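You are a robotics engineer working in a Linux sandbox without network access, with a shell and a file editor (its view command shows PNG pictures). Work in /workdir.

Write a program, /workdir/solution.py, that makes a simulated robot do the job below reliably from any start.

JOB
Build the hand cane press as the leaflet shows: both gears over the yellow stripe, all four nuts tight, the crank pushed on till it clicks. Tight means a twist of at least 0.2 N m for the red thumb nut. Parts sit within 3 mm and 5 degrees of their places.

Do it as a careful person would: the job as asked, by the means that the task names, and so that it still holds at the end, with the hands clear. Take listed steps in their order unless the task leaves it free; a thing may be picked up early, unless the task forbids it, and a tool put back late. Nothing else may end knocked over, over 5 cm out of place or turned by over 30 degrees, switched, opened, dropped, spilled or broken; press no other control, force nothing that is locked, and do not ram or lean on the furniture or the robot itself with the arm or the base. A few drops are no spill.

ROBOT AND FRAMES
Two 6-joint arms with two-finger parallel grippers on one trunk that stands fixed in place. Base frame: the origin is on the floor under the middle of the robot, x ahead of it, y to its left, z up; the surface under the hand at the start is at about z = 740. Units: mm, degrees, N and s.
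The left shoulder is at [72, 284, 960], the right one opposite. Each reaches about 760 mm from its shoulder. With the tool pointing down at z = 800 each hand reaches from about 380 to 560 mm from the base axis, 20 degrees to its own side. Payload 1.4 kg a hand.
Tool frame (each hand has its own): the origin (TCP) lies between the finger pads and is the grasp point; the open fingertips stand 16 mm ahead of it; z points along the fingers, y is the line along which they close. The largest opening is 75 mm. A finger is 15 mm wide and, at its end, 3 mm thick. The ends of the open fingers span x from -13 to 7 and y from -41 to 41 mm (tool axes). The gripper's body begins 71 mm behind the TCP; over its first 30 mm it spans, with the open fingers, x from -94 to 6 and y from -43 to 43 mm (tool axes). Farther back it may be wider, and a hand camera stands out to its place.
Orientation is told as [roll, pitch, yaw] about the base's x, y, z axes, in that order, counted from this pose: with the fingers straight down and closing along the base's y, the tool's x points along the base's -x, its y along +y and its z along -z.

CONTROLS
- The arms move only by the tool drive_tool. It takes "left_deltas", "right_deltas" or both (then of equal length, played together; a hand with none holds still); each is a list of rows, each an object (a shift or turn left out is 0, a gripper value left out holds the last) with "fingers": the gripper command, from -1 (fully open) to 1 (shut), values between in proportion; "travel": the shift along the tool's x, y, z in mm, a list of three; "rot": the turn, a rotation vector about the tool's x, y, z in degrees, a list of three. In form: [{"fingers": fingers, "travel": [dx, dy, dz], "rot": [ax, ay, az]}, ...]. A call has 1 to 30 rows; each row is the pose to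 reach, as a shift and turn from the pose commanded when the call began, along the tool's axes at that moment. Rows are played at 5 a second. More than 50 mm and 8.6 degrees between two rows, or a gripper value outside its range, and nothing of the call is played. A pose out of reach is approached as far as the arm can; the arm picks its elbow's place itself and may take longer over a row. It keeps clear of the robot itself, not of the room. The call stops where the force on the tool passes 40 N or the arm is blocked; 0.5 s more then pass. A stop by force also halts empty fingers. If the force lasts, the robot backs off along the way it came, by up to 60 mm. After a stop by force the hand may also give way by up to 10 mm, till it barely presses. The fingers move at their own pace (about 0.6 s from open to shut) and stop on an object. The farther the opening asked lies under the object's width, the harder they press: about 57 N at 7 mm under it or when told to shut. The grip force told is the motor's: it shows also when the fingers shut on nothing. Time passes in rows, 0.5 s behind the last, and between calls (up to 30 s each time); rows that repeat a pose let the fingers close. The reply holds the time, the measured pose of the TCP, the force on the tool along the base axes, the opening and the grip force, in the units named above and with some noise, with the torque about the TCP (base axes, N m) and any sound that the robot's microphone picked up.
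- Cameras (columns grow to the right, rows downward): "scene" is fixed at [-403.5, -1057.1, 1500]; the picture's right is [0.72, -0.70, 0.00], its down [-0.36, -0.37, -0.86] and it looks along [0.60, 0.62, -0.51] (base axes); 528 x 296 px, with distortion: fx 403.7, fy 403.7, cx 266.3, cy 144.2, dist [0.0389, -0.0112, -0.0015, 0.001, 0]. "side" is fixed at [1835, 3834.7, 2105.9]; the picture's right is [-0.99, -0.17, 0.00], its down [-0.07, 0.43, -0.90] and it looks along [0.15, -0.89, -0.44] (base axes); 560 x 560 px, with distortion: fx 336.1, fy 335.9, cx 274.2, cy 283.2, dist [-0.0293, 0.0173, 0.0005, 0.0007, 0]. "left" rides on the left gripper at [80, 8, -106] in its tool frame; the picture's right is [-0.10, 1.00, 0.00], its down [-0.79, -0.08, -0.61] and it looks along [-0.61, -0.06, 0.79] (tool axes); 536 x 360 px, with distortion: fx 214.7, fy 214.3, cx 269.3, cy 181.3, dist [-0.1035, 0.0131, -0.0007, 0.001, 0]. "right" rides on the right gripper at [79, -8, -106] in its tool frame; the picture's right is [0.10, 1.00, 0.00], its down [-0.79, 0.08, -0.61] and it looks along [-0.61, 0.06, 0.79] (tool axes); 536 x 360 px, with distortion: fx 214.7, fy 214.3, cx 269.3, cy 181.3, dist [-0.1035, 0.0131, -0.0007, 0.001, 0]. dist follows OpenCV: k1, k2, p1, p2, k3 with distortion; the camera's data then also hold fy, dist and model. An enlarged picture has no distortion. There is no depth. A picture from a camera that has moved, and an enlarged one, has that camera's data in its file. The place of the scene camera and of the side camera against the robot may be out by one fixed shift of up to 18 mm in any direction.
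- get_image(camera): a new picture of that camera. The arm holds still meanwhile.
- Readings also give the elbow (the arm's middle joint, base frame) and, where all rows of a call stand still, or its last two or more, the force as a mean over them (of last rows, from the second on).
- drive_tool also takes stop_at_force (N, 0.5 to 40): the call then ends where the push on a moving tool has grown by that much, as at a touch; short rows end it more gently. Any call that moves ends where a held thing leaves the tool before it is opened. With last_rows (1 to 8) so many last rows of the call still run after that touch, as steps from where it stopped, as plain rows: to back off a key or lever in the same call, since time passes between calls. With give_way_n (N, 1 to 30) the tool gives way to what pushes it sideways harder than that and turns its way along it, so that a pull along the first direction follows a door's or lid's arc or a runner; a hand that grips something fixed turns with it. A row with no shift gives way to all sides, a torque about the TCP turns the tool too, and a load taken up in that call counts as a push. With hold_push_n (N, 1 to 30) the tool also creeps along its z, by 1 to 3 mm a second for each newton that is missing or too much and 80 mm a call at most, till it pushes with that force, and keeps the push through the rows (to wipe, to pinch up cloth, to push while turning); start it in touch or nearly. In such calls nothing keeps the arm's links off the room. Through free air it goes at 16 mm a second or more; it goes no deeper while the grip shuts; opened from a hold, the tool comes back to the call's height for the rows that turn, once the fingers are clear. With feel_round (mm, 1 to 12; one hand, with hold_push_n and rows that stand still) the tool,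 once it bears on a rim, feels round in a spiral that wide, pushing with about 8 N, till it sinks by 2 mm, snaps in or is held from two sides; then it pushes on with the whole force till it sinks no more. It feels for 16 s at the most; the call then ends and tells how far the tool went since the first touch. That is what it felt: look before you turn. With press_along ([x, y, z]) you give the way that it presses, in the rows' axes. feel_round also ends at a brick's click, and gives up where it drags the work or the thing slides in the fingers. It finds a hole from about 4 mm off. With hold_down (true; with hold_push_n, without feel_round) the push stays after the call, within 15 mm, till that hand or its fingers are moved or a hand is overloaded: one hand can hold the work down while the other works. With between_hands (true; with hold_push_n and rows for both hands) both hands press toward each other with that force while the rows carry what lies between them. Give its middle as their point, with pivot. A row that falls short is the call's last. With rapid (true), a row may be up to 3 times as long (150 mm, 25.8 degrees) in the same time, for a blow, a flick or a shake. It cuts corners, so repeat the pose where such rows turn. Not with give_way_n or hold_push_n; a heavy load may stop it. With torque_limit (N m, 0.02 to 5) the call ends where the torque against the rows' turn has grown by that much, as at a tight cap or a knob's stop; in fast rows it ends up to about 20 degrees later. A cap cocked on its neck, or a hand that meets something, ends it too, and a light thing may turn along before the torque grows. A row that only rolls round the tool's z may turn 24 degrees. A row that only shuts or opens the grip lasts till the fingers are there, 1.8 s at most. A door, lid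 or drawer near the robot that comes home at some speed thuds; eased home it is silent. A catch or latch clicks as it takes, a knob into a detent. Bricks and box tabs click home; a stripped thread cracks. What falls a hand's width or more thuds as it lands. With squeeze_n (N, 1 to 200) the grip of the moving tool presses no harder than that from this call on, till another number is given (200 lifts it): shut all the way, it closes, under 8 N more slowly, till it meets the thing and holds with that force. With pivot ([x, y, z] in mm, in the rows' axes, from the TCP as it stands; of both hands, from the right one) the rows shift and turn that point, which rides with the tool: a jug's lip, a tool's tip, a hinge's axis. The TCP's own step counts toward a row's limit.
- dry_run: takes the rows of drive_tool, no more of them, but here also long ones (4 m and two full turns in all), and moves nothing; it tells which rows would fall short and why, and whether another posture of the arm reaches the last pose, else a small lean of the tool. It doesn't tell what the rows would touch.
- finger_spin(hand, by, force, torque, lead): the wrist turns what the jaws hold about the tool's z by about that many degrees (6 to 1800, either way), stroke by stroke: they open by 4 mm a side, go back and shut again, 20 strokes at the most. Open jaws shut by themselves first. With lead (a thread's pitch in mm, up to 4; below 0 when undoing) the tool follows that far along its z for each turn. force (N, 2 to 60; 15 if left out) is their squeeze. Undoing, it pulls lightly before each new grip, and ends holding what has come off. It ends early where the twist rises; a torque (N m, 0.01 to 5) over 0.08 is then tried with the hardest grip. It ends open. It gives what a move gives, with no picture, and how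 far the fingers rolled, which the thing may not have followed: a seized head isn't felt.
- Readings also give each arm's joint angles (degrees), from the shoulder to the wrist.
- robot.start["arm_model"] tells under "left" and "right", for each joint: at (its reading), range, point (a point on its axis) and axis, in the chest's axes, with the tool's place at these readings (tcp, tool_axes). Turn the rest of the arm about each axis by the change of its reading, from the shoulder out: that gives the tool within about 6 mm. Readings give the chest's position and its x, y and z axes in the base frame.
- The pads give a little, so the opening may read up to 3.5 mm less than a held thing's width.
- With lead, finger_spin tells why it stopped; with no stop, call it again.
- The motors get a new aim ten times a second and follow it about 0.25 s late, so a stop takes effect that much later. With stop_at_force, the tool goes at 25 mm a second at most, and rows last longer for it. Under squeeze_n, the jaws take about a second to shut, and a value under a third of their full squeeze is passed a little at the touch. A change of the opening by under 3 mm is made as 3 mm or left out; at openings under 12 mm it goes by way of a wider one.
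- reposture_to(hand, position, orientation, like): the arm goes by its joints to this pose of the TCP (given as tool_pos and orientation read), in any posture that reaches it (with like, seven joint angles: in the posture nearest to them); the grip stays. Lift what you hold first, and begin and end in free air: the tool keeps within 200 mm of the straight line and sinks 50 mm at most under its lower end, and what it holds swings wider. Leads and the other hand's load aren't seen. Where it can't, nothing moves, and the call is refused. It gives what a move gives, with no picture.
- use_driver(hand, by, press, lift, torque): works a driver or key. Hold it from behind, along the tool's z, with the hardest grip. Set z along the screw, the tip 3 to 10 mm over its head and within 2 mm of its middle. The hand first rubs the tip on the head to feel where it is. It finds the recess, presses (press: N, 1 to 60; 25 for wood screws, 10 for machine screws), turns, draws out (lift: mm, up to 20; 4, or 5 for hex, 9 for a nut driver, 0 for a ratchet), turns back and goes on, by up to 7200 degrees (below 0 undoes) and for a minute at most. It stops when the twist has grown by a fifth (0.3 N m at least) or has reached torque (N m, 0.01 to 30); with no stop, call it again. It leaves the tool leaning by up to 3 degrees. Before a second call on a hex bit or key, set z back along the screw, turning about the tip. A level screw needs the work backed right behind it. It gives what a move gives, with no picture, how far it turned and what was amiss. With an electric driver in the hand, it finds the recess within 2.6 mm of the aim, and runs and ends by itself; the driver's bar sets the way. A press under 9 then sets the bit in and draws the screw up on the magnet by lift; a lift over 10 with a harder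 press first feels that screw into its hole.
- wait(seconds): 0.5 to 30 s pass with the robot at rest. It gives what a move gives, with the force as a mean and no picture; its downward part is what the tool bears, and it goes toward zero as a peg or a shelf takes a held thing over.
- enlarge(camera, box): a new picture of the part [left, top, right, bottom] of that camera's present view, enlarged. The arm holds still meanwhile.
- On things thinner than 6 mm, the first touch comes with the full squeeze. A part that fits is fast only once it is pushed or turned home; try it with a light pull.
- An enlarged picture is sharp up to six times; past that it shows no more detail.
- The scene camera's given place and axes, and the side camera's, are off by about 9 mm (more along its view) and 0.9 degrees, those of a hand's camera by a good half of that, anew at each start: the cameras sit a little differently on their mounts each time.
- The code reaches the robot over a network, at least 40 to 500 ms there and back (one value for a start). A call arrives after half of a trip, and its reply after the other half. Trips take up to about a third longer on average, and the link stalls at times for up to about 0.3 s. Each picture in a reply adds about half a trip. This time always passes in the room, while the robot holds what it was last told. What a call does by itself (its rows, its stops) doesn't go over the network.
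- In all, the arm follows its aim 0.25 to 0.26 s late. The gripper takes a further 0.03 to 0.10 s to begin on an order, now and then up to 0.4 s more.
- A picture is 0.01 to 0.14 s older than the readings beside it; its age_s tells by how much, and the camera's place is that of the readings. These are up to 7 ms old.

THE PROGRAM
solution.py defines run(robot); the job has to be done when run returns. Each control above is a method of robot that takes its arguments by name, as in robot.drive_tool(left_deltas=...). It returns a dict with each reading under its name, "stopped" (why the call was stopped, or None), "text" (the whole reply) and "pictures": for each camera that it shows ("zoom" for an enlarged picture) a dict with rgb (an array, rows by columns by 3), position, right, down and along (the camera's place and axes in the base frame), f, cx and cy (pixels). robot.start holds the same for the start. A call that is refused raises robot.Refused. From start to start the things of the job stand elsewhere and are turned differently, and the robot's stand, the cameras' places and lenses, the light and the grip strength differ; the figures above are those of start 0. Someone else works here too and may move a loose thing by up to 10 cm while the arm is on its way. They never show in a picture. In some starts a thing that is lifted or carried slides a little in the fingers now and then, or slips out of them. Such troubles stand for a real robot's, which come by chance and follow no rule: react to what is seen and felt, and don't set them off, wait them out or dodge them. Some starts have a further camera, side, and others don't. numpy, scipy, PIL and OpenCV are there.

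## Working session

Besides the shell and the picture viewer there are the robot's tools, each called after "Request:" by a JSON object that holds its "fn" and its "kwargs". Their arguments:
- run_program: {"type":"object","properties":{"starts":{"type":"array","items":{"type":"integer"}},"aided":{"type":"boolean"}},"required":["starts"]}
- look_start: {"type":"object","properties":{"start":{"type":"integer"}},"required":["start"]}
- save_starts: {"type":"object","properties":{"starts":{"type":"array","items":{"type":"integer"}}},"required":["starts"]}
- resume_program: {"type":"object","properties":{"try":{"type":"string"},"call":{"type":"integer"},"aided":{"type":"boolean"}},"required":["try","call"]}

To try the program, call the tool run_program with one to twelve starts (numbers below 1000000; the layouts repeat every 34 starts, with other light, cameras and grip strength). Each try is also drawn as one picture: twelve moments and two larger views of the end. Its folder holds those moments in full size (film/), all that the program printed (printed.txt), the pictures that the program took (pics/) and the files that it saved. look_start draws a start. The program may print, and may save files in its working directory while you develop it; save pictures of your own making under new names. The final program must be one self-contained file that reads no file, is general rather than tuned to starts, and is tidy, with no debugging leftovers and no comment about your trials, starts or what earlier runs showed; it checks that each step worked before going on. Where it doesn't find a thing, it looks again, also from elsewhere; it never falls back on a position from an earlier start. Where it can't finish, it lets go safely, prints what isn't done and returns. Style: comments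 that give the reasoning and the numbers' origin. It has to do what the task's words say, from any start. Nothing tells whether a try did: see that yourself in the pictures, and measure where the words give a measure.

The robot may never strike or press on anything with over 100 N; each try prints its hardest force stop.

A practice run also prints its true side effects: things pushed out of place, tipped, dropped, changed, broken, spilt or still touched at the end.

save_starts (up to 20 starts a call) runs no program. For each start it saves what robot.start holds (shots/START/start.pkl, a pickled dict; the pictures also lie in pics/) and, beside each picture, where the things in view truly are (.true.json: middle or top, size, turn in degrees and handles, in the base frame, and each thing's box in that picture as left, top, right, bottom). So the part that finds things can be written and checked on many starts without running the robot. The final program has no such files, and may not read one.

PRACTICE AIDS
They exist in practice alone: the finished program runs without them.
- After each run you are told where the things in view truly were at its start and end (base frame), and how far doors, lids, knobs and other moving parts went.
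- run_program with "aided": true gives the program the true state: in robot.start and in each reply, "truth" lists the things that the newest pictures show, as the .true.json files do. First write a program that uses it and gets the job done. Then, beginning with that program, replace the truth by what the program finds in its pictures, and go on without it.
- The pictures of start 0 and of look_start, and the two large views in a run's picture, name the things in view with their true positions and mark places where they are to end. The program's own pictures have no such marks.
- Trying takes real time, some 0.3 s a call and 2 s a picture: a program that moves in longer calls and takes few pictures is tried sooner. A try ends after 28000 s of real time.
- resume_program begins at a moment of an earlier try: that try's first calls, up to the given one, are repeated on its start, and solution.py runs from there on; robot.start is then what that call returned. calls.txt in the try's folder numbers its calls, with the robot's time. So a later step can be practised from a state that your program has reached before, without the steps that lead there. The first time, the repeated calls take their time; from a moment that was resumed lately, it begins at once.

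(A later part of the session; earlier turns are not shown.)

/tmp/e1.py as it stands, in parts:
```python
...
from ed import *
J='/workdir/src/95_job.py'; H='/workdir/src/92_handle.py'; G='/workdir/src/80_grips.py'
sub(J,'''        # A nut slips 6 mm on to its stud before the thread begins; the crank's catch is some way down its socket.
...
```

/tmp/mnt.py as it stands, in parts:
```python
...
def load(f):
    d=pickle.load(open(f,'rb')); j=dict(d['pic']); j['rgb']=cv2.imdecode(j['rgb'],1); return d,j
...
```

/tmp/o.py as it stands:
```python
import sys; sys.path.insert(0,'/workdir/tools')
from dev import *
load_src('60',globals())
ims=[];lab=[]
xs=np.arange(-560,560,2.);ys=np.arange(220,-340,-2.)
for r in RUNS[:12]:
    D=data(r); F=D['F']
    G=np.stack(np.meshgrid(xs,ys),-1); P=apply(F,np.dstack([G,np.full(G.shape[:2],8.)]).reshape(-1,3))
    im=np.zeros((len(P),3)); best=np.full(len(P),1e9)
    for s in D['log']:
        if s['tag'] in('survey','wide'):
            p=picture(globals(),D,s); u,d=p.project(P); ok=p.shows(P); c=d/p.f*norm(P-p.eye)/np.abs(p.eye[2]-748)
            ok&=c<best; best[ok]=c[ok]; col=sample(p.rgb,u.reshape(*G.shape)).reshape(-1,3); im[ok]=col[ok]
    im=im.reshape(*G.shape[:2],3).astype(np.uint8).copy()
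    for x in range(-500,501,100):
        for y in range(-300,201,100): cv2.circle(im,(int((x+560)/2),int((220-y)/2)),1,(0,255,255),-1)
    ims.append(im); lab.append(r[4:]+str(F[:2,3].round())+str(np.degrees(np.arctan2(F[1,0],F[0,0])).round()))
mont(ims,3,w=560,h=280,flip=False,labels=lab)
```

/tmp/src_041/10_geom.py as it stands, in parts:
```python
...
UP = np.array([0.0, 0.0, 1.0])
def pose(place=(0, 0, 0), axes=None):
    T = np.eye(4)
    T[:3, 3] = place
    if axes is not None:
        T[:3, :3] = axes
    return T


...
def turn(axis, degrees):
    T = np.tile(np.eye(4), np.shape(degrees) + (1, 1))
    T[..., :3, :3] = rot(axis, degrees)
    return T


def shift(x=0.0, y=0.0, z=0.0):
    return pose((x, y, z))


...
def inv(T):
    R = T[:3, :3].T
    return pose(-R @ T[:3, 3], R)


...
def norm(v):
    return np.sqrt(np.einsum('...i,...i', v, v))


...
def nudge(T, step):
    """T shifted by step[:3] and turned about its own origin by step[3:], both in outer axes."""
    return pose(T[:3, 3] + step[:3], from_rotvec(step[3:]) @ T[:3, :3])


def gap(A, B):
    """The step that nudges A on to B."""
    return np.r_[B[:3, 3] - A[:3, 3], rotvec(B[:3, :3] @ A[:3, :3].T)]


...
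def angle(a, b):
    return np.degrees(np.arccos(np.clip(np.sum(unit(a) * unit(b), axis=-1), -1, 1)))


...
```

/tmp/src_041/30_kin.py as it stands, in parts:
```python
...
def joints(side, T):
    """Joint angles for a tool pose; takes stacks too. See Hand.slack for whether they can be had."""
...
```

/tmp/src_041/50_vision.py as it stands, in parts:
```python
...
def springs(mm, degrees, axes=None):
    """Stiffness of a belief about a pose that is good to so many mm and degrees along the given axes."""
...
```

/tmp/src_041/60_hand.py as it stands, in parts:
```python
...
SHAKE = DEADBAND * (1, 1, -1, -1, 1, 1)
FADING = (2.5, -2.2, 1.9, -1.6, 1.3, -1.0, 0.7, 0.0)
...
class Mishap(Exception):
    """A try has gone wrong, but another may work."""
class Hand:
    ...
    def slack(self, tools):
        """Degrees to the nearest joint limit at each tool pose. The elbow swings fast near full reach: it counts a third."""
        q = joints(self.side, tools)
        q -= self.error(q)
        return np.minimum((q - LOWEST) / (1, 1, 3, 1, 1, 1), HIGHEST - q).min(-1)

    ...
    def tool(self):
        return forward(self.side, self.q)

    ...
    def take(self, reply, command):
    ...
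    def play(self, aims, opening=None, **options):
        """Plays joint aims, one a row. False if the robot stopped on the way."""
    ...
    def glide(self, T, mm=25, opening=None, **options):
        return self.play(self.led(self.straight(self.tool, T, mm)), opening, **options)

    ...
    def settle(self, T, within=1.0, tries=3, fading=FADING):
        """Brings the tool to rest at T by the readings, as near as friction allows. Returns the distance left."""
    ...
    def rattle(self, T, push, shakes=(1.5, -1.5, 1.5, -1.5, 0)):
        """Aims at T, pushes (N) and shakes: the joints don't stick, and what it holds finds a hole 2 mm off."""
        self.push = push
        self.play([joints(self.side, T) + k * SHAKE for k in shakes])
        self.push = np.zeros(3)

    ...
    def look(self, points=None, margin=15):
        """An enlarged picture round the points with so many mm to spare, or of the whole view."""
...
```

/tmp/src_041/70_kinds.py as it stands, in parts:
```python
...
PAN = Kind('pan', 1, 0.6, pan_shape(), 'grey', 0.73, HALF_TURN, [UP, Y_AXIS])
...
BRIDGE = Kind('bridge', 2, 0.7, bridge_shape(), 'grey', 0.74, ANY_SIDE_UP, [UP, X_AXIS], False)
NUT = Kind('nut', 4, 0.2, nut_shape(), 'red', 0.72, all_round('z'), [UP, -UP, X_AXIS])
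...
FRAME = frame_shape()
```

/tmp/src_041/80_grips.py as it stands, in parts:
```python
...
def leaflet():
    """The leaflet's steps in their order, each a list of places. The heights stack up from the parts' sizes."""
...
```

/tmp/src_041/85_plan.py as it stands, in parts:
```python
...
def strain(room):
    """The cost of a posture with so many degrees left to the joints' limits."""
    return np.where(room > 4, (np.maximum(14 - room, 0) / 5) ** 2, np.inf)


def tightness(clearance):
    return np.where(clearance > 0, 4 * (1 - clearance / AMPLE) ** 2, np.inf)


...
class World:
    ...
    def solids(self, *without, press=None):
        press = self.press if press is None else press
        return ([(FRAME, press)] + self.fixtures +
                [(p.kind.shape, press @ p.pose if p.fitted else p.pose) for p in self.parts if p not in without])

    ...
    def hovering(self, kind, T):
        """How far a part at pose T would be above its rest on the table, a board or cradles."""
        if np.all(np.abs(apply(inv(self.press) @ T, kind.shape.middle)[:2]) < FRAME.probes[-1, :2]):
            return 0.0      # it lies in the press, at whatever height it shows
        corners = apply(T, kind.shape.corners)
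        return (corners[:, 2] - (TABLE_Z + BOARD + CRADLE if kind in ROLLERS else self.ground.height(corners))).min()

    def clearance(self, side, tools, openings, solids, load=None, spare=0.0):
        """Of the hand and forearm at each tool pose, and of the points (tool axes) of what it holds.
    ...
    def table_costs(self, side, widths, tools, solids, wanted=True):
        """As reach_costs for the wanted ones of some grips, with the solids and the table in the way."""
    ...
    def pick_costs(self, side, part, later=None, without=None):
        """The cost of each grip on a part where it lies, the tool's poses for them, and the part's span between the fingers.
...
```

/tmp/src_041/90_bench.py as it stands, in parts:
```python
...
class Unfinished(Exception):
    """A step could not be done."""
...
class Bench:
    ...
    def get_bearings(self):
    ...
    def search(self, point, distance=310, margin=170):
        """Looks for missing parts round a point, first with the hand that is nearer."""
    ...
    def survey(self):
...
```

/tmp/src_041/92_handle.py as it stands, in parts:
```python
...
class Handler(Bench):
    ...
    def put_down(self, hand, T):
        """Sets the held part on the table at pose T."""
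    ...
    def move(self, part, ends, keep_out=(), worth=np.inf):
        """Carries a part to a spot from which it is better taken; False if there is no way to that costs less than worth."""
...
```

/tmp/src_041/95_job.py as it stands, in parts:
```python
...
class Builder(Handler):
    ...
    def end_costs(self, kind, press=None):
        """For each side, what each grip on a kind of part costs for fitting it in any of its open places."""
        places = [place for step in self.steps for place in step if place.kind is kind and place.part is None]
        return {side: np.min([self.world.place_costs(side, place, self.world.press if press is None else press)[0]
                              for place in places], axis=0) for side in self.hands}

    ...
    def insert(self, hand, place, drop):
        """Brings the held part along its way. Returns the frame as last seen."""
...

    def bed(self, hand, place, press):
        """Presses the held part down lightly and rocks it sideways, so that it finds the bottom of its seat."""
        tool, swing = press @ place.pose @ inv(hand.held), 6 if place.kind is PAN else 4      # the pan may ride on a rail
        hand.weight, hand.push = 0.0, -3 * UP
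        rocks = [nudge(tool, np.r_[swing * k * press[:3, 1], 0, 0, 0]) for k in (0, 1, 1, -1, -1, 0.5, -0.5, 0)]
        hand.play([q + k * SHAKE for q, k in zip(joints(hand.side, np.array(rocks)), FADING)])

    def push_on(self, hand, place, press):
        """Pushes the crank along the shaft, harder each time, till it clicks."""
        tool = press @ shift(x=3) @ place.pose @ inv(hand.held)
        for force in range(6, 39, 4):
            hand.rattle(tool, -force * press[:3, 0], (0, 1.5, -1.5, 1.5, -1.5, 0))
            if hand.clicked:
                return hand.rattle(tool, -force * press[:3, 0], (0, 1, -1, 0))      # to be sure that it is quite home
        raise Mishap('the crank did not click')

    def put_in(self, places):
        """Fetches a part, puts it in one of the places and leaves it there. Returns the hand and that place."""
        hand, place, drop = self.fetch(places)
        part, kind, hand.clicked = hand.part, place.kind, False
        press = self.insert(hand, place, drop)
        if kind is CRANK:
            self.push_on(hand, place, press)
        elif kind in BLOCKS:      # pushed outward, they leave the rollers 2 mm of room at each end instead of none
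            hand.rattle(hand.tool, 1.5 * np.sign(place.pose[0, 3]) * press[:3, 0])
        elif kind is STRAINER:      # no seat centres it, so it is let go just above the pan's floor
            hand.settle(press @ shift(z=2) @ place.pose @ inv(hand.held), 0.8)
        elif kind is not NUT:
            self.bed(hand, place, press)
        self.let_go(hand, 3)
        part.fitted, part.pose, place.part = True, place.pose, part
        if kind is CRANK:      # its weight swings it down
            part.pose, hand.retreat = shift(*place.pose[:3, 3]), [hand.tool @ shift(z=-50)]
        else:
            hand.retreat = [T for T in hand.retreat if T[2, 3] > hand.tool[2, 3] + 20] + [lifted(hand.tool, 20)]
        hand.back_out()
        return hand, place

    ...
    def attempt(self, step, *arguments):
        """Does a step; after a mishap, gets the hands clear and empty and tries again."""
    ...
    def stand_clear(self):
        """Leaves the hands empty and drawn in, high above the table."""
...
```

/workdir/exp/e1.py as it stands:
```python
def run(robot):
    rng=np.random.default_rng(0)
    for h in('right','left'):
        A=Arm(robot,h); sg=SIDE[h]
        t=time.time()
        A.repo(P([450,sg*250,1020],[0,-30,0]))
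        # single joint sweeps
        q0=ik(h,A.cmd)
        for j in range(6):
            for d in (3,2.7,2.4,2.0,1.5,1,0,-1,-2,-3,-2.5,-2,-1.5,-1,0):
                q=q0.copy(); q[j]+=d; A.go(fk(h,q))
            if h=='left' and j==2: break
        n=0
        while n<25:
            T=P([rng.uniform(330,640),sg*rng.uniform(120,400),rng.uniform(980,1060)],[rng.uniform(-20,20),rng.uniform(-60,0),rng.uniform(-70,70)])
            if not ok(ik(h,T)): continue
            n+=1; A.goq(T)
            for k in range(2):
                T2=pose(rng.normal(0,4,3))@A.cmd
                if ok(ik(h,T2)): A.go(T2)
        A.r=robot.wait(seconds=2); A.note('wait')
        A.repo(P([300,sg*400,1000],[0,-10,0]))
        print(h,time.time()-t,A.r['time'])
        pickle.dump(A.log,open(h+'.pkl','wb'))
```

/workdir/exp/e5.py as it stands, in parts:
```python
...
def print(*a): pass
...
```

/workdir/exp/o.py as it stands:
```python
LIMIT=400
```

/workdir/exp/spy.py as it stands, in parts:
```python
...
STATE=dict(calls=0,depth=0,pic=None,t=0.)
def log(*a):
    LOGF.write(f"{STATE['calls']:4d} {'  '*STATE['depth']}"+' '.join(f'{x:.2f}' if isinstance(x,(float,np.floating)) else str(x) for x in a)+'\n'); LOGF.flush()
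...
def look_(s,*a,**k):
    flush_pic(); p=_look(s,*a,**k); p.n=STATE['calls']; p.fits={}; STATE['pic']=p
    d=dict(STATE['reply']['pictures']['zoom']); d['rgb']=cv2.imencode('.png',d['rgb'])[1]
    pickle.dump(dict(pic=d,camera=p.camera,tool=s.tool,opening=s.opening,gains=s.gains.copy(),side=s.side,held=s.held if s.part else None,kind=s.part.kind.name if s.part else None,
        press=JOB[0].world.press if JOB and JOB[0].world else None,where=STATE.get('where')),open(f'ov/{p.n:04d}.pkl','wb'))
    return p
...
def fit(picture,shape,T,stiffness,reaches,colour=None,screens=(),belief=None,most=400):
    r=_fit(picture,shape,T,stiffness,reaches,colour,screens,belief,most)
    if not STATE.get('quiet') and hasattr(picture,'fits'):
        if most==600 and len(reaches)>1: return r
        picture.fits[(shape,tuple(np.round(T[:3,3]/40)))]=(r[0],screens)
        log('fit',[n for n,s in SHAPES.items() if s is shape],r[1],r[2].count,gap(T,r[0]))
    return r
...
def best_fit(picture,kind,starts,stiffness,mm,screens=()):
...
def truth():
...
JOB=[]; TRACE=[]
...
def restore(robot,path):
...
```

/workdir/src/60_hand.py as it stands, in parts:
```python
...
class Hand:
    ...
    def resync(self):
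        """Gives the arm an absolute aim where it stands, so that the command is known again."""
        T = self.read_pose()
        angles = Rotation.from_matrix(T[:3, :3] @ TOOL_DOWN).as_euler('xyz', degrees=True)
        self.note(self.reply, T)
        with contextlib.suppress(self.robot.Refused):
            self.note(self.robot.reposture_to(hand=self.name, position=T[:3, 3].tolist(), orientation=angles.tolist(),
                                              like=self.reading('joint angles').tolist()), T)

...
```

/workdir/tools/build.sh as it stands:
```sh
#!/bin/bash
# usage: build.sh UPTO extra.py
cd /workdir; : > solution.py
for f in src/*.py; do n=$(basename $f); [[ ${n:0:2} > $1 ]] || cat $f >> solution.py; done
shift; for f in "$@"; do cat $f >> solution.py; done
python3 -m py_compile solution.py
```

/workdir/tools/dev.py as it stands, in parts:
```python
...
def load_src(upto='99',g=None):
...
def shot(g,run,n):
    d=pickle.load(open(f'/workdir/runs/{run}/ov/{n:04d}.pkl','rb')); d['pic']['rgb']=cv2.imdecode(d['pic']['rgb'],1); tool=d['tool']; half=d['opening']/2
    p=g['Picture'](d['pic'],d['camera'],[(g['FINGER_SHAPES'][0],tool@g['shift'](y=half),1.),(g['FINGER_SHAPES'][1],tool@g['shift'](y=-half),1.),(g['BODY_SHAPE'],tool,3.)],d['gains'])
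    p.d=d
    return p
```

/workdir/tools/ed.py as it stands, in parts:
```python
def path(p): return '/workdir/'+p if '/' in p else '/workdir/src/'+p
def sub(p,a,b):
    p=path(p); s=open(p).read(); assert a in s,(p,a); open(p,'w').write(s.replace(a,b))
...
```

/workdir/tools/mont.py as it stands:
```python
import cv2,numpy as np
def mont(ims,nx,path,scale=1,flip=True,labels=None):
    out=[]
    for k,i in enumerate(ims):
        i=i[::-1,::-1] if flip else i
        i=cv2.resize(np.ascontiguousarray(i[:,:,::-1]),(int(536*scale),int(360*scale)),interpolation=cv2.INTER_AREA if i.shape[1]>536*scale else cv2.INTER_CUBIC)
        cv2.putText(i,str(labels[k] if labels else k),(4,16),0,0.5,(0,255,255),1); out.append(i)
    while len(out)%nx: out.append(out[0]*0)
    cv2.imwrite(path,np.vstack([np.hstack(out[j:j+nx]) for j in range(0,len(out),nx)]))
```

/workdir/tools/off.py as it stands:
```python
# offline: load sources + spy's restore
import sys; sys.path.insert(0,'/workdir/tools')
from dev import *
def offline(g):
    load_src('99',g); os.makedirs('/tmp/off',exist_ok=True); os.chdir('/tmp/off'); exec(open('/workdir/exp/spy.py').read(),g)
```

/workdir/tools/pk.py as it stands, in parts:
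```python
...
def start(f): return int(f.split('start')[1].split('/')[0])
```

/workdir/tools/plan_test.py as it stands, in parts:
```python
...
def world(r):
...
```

```bash
cd /workdir && sed -i "s#'/workdir/src/#'src/#g" /tmp/e1.py && python3 /tmp/e1.py && diff -rq src /tmp/src_041; cat > /tmp/t1.py <<'E'
import sys; sys.path.insert(0,'/workdir/tools')
from off import *
offline(globals())
print(len(BRIDGE.grips),(BRIDGE.widths<20).sum())
import glob
for f in sorted(glob.glob('/workdir/runs/03[79]_*/ck/survey.pkl'))[:8]:
    job=restore(None,f); w=job.world
    for p in [p for p in w.parts if p.kind is BRIDGE]:
        keep=p.pose; T=p.pose@turn('y',90); p.pose=shift(z=-w.hovering(BRIDGE,T))@T
        t=time.time(); out=[]
        for side,slant in itertools.product(job.hands,(44,-44)):
            T=p.pose@turn('y',slant); T=shift(z=4-w.hovering(BRIDGE,T))@T
            there=w.table_costs(side,BRIDGE.widths,T@BRIDGE.grips,w.solids(p)); pc=w.pick_costs(side,p)[0]
            out.append((round(pc.min(),1),round(there.min(),1),round((pc.min(1)+there.min(1)).min(),1)))
        print(f[14:27],p.middle,np.array(out).ravel(),round(time.time()-t,1)); p.pose=keep
E
python3 /tmp/t1.py
```

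```text
Files src/80_grips.py and /tmp/src_041/80_grips.py differ
Files src/92_handle.py and /tmp/src_041/92_handle.py differ
Files src/95_job.py and /tmp/src_041/95_job.py differ
153 18
037_start136/ [ 397.1 -543.2  759.4] [inf inf inf inf inf inf 0.  1.3 inf 0.  0.3 0.3] 0.1
037_start136/ [ 449.2 -493.   759.5] [inf inf inf inf inf inf 0.  1.2 inf 0.  0.3 0.3] 0.2
037_start137/ [ 672.  -135.6  759.4] [ inf  inf  inf  inf  inf  inf 18.6  4.   inf 18.6  1.7  inf] 0.1
037_start137/ [ 615.1 -217.8  759. ] [ inf  inf  inf  inf  inf  inf 12.1  0.3 12.6 12.1  2.6  inf] 0.2
037_start138/ [ 663.8 -156.8  759.3] [ inf  inf  inf  inf  inf  inf 13.   3.8  inf 13.   1.5  inf] 0.1
037_start138/ [661.7 -83.9 759.1] [ inf  inf  inf  inf  inf  inf 12.5  4.   inf 12.5  0.9 14.2] 0.1
037_start139/ [665.2 -41.4 759. ] [inf inf inf inf inf inf 5.6 4.2 inf 5.6 1.  6.6] 0.1
037_start139/ [ 633.3 -125.   759.3] [ inf  1.4  inf  inf  4.5  inf  1.9  1.1 13.6  1.9  4.6  inf] 0.2
037_start140/ [ 667.4 -140.9  759.4] [inf inf inf inf inf inf 0.4 3.6 inf 0.4 1.1 1.5] 0.1
037_start140/ [ 620.2 -212.7  759. ] [ inf  inf  inf  inf  inf  inf 12.   4.8  inf 12.   5.2 18. ] 0.2
037_start141/ [ 645.6 -238.3  759. ] [inf inf inf inf inf inf 0.9 1.9 4.1 0.9 2.2 3.1] 0.1
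037_start141/ [ 670.6 -120.5  759.3] [ inf  inf  inf  inf  inf  inf 26.4  inf  inf 26.4  inf  inf] 0.1
037_start142/ [ 669.6 -122.1  759.5] [ inf  inf  inf  inf  inf  inf 15.1  3.3  inf 15.1  2.7  inf] 0.1
037_start142/ [665.2 -47.6 759.1] [ inf  inf  inf  inf  inf  inf 27.9  inf  inf 27.9  inf  inf] 0.1
037_start143/ [ 602.6 -212.1  759.3] [inf inf inf inf inf inf 0.1 3.5 inf 0.1 0.6 0.7] 0.1
037_start143/ [ 600.5 -136.8  759.1] [inf inf inf inf inf inf 0.1 3.5 inf 0.1 1.2 inf] 0.2
```

```bash
cd /workdir && python3 - <<'E'
import json,glob
P=[json.load(open(glob.glob(f'/workdir/runs/0*_start{s}/pics/000_left.json')[-1]))['position'] for s in (105,140,139,143)]
Q=[json.load(open(glob.glob(f'/workdir/runs/0*_start{s}/pics/000_left.json')[-1]))['position'] for s in (34,102,39,107,89,90,93,94)]
print(P,Q)
open('exp/o.py','w').write(f'LIMIT=620\nBRIDGE_STARTS={P}\n')
E
cat > exp/r9.py <<'E'
def stand_up(job):
    w=job.world; options=[]
    for part in [p for p in w.parts if p.kind is BRIDGE]:
        for side,slant,dz in itertools.product(job.hands,(72,-72),(8,14)):
            T=part.pose@turn('y',slant); T=shift(z=dz-w.hovering(BRIDGE,T))@T
            tools=T@BRIDGE.grips; flat=tools.reshape(-1,4,4)
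            c=strain(np.minimum(job.hands[side].slack(flat),job.hands[side].slack(shift(z=60)@flat)))+np.where(flat[:,2,2]<0,0,np.inf)
            k=np.flatnonzero(c<np.inf)
            if len(k): c[k]+=tightness(w.clearance(side,flat[k],32,w.solids(part)))
            there=c.reshape(tools.shape[:2])+dz/3
            options.append(((w.pick_costs(side,part)[0].min(1)+there.min(1)).min(),side,T,there,part))
    cost,side,T,there,part=min(options,key=lambda o:o[0]); log('STAND',cost)
    if cost==np.inf: raise Unfinished('no way')
    if job.take(part,side,there):
        job.put_down(job.hands[side],T); w.parts.remove(part); job.search(part.middle)
    sides=[p for p in w.parts if p.kind is BRIDGE and abs(p.pose[2,0])>0.8]
    log('SIDES',len(sides),[(t['name'],t['centre'],t['tilt']) for t in STATE['truth'] if 'bridge' in t['name']])
    if not sides: raise Mishap('lies flat')
    return sides[0]
def trial_bed(job):
    real=job.bed; state=[]
    def bed(hand,place,press):
        if state: return real(hand,place,press)
        state.append(1)
        at=lambda P,z: P@shift(z=z)@place.pose@inv(hand.held)
        for dy,yaw in ((0,0),(4,0),(-4,0),(3,3),(-3,-3),(7,0),(-7,0),(5,None)):
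            bad=press@shift(y=dy)@turn('z',yaw or 0); hand.weight=PAN.weight
            if dy:
                hand.glide(shift(z=12)@hand.tool,8); hand.settle(at(bad,12),1.2,2); hand.glide(at(bad,5),4)
            if yaw is not None: real(hand,place,bad)
            else: hand.rattle(at(bad,0),-2*UP)
            hand.look(); log('BED',dy,yaw,gap(press@place.pose,hand.tool@hand.held),[(t['centre'],t['tilt']) for t in STATE['truth'] if 'pan' in t['name']]); truth()
    job.bed=bed
@guarded
def run(robot):
    job=Builder(robot); JOB[:]=[job]
    job.get_bearings(); job.survey()
    if min(norm(np.array(p)-robot.start['pictures']['left']['position']) for p in BRIDGE_STARTS)<1:
        for n in range(2):
            part=job.attempt(stand_up,job)
            for k in range(3):
                sides=[p for p in job.world.parts if p.kind is BRIDGE and abs(p.pose[2,0])>0.8]
                if not sides: break
                job.attempt(lambda: job.topple(sides[0]) or job.move(sides[0],job.end_costs(BRIDGE)))
                log('TOPPLED',[(t['name'],t['centre'],t['tilt']) for t in STATE['truth'] if 'bridge' in t['name']])
    else:
        job.attempt(job.draw_near,job.end_costs)
        trial_bed(job); job.attempt(job.fit_one,job.steps[0]); truth()
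    job.stand_clear()
E
tools/build.sh 99 exp/spy.py exp/o.py exp/r9.py
cat > /tmp/t2.py <<'E'
import sys; sys.path.insert(0,'/workdir/tools')
from dev import *
g=load_src('99',globals())
seat=leaflet()[0][0].pose
for d in sorted(glob.glob('/workdir/runs/0[23]*/log.txt')):
    run=d.split('/')[-2]; L=open(d).read().split('\n')
    k=[i for i,l in enumerate(L) if 'check_place' in l and 'pan>' in l]
    if not k: continue
    n=int(L[k[0]].split()[0]); tr=[l for l in L[k[0]:] if 'TRUTH' in l][:1]
    fs=[int(f[-8:-4]) for f in sorted(glob.glob(f'/workdir/runs/{run}/ov/*.pkl')) if int(f[-8:-4])>n][:2]
    if len(fs)<2: continue
    a,b=shot(g,run,fs[0]),shot(g,run,fs[1])
    press,s,_=fit(a,FRAME,a.d['press'],springs(5,1),(14,9,6,4,3),'green',(),most=700); screens=[(FRAME,press,1.)]
    s1,sh,T1=best_fit(b,PAN,[press@seat],springs(2.5,2.5),4,screens)
    s2,sh2,T2=best_fit(b,PAN,[press@shift(y=3*s,z=2.5)@seat@turn('x',5*s) for s in (1,-1)],springs(2.5,2.5),4,screens)
    print(run,f'{s1:.2f} {s2:.2f} {sh:.2f}',gap(seat,inv(press)@T1)[:4].round(1),gap(seat,inv(press)@T2)[:4].round(1),tr and tr[0].split()[-1],'<<<' if s2>s1+0.03 else '',flush=True)
E
timeout 100 python3 /tmp/t2.py
```

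```text
[[253.8, 219.7, 1095.9], [191.5, 458.5, 1122.9], [143.6, 506.8, 1096.8], [228.5, 134.1, 1096.4]] [[192.2, -14.7, 1098.5], [226.8, 308.5, 1095.8], [219.1, 157.2, 1095.9], [230.7, 132.5, 1095.7], [246.4, 367.0, 1095.9], [228.6, 135.4, 1097.2], [209.6, 173.4, 1096.3], [176.1, 105.2, 1118.0]]
026_start11 0.80 0.83 0.37 [-1.9 -2.5  0.5  0.2] [-2.9 -3.7  2.8 -1.7] juice[0,-2,28]y0t0 <<<
026_start13 0.81 0.82 0.37 [-1.8 -0.9  0.4  0.1] [-2.9 -2.4  3.  -2.1] brass[134,-24,22]y-39t0 
026_start14 0.79 0.83 0.40 [-2.4 -2.1  0.8  0. ] [-3.2 -3.3  3.3 -1.5] red[143,-38,16]y58t0 <<<
026_start16 0.78 0.80 0.36 [-2.6 -2.3  0.4  0.3] [-4.4 -3.8  3.  -2.2] red[134,33,16]y-9t0 
026_start18 0.79 0.82 0.38 [-2.3 -2.5  0.4  0.1] [-3.2 -3.8  3.2 -1.5] juice[-1,-1,28]y1t0 
026_start19 0.85 0.86 0.40 [-2.9 -2.   0.5 -0.2] [-4.1 -3.1  2.6 -1.4] juice[-1,-2,28]y0t0 
026_start6 0.85 0.85 0.50 [-2.   1.2  4.5  3.7] [-2.6  0.8  5.9  4. ] juice[0,3,31]y0t6 
026_start7 0.79 0.82 0.37 [-1.6 -2.3  0.1  0.2] [-3.5 -3.6  2.7 -1.7] black[130,-84,21]y-83t0 <<<
026_start8 0.83 0.84 0.40 [-2.7 -2.1  0.5 -0.2] [-3.9 -3.1  2.8 -1.3] juice[-2,-2,28]y0t0 
029_start35 0.83 0.84 0.40 [-2.2 -2.1  1.6 -0.7] [-3.  -2.9  3.2 -1.6] juice[0,-1,28]y0t0 
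029_start36 0.83 0.84 0.36 [-1.2 -2.2  0.1  0.1] [-2.8 -3.7  3.1 -1.5] juice[0,-1,28]y0t0 
029_start37 0.84 0.83 0.40 [-2.3 -1.6  1.5 -0.9] [-4.  -3.3  4.5 -2.8] brass[148,32,22]y-71t0 
029_start38 0.80 0.81 0.42 [-1.9 -1.9  1.4 -0.1] [-2.8 -2.7  3.1 -1.2] juice[0,-1,28]y0t0 
029_start39 0.50 0.57 0.44 [-0.3 -0.8  1.5  1.5] [0.4 5.6 3.  7.6] black[144,11,21]y3t0 <<<
029_start43 0.81 0.84 0.37 [-0.8 -2.4  0.3 -0. ] [-3.  -3.8  3.3 -1.9] red[123,-6,11]y-25t36 <<<
029_start44 0.83 0.84 0.41 [-2.  -2.5  0.7 -0.4] [-3.  -3.5  2.7 -1.5] juice[0,-1,28]y0t0 
029_start46 0.77 0.80 0.36 [-1.9 -1.6 -0.4  0.6] [-4.2 -3.3  2.8 -1.9] red[137,-25,16]y-83t0 <<<
029_start51 0.82 0.81 0.40 [-2.4 -1.8  1.5 -0.9] [-3.3 -2.7  3.2 -1.9] juice[0,-1,28]y1t0 
029_start55 0.83 0.84 0.42 [-3.  -2.8  0.6 -0.5] [-4.1 -3.7  2.6 -1.4] juice[-1,-2,28]y0t0 
030_start34 0.84 0.85 0.49 [2.3 0.3 5.  4. ] [2.3 0.4 5.1 4.4] black[144,-52,21]y-47t0 
030_start54 0.78 0.83 0.39 [-0.8 -2.3  0.4 -0. ] [-2.9 -3.8  3.2 -2.1] juice[0,-2,28]y1t0 <<<
030_start56 0.84 0.84 0.39 [-2.7 -2.6  1.6 -0.7] [-3.5 -3.2  2.9 -1.4] juice[0,-1,28]y0t0 
030_start57 0.82 0.83 0.40 [-2.8 -1.6  0.5 -0.1] [-4.6 -3.   3.1 -1.8] juice[-2,-1,28]y1t0 
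030_start58 0.81 0.84 0.40 [-1.4 -2.5  0.5 -0.4] [-2.7 -3.5  2.7 -1.7] black[133,-72,21]y-10t0 
030_start59 0.85 0.85 0.38 [-2.1 -2.6  2.  -0.7] [-2.6 -2.8  2.8 -0.9] juice[1,-2,28]y0t0 
030_start60 0.83 0.84 0.41 [-1.9 -2.5  1.5 -0.8] [-2.4 -3.   2.7 -1.2] white[145,64,35]y-75t0 
030_start61 0.83 0.83 0.32 [ 1.5 -1.3  0.4 -0.1] [-1.2 -3.2  3.8 -3.1] juice[2,0,28]y0t0 
030_start62 0.80 0.81 0.40 [-1.1 -2.2  1.6 -0. ] [-2.1 -2.9  2.9 -0.8] juice[1,-2,28]y0t0 
030_start63 0.84 0.84 0.38 [-3.5 -2.9  1.6 -0.8] [-4.4 -3.6  3.  -1.6] brass[144,-38,22]y-5t0 
```

```bash
cd /workdir && cat > /tmp/e2.py <<'E'
import sys; sys.path.insert(0,'/workdir/tools')
from ed import *
J='src/95_job.py'
s=open(J).read(); a=s.index('    def bed(self'); b=s.index('    def push_on(')
s=s[:a]+'''    def bed(self, hand, place, press):
        """Presses the held part down lightly and rocks it sideways, so that it finds the bottom of its seat."""
        tool = press @ place.pose @ inv(hand.held)
        hand.weight, hand.push = 0.0, -3 * UP
        rocks = [nudge(tool, np.r_[mm * press[:3, 1], 0, 0, 0]) for mm in (0, 4, 4, -4, -4, 2, -2, 0)]
        hand.play([q + k * SHAKE for q, k in zip(joints(hand.side, np.array(rocks)), FADING)])

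    def bed_pan(self, hand, place, press):
        """Slides the pan over the rails till it drops between them, and sets it midway between rails and cheeks.

        They leave it some 2 mm to each side, so in a corner it would be at the limit of what is allowed.
        """
        seat, axes, hand.weight = press @ place.pose, press[:3, :3], 0.0
        for _ in range(3):
            stands = []
            for x, y in [(0, y) for y in (0, 1, 2, 3, -1, -2, -3, 3, -3)] + [(3, 0), (-3, 0)]:      # in N
                hand.rattle(seat @ inv(hand.held), axes @ (x, y, -2.5))
                stands.append((inv(seat) @ hand.tool @ hand.held)[:3, 3])
            back, front, right, left = stands[-4:]
            if back[1] - front[1] < 9:      # it is held from both sides
                hand.weight = PAN.weight
                middle = np.array([right[0] + left[0], back[1] + front[1], right[2] + left[2] + 2]) / 2
                return hand.settle(seat @ shift(*middle) @ inv(hand.held), 0.6)
        raise Mishap('the pan does not drop between the rails')

'''+s[b:]
open(J,'w').write(s)
sub(J,'''        elif kind is not NUT:
            self.bed(hand, place, press)
''','''        elif kind is PAN:
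            self.bed_pan(hand, place, press)
        elif kind is not NUT:
            self.bed(hand, place, press)
''')
sub(J,'''                score, share, T = rival if rival[0] > score + 0.03 else (score, share, T)
''','''                if rival[0] > score + 0.03 and angle(rival[2][:3, 2], press[:3, 2]) > 3.5:
                    score, share, T = rival
''')
s=open('exp/r9.py').read()
s=s.replace('real=job.bed;','real=job.bed_pan;').replace('job.bed=bed','job.bed_pan=bed').replace('''            if yaw is not None: real(hand,place,bad)
''','''            if yaw is not None:
                try: real(hand,place,bad)
                except Mishap: pass
''').replace('((0,0),(4,0),(-4,0),(3,3),(-3,-3),(7,0),(-7,0),(5,None))','((0,0),(4,0),(-4,0),(3,3),(-6,-3),(5,None))')
open('exp/r9.py','w').write(s)
E
python3 /tmp/e2.py; grep -n "def angle" -A4 src/10_geom.py; sed -i 's/LIMIT=620/LIMIT=640/' exp/o.py; tools/build.sh 99 exp/spy.py exp/o.py exp/r9.py
```

```text
80:def angle(a, b):
81-    return np.degrees(np.arccos(np.clip(np.sum(unit(a) * unit(b), axis=-1), -1, 1)))
82-
83-
84-def least_turn(a, b):
```

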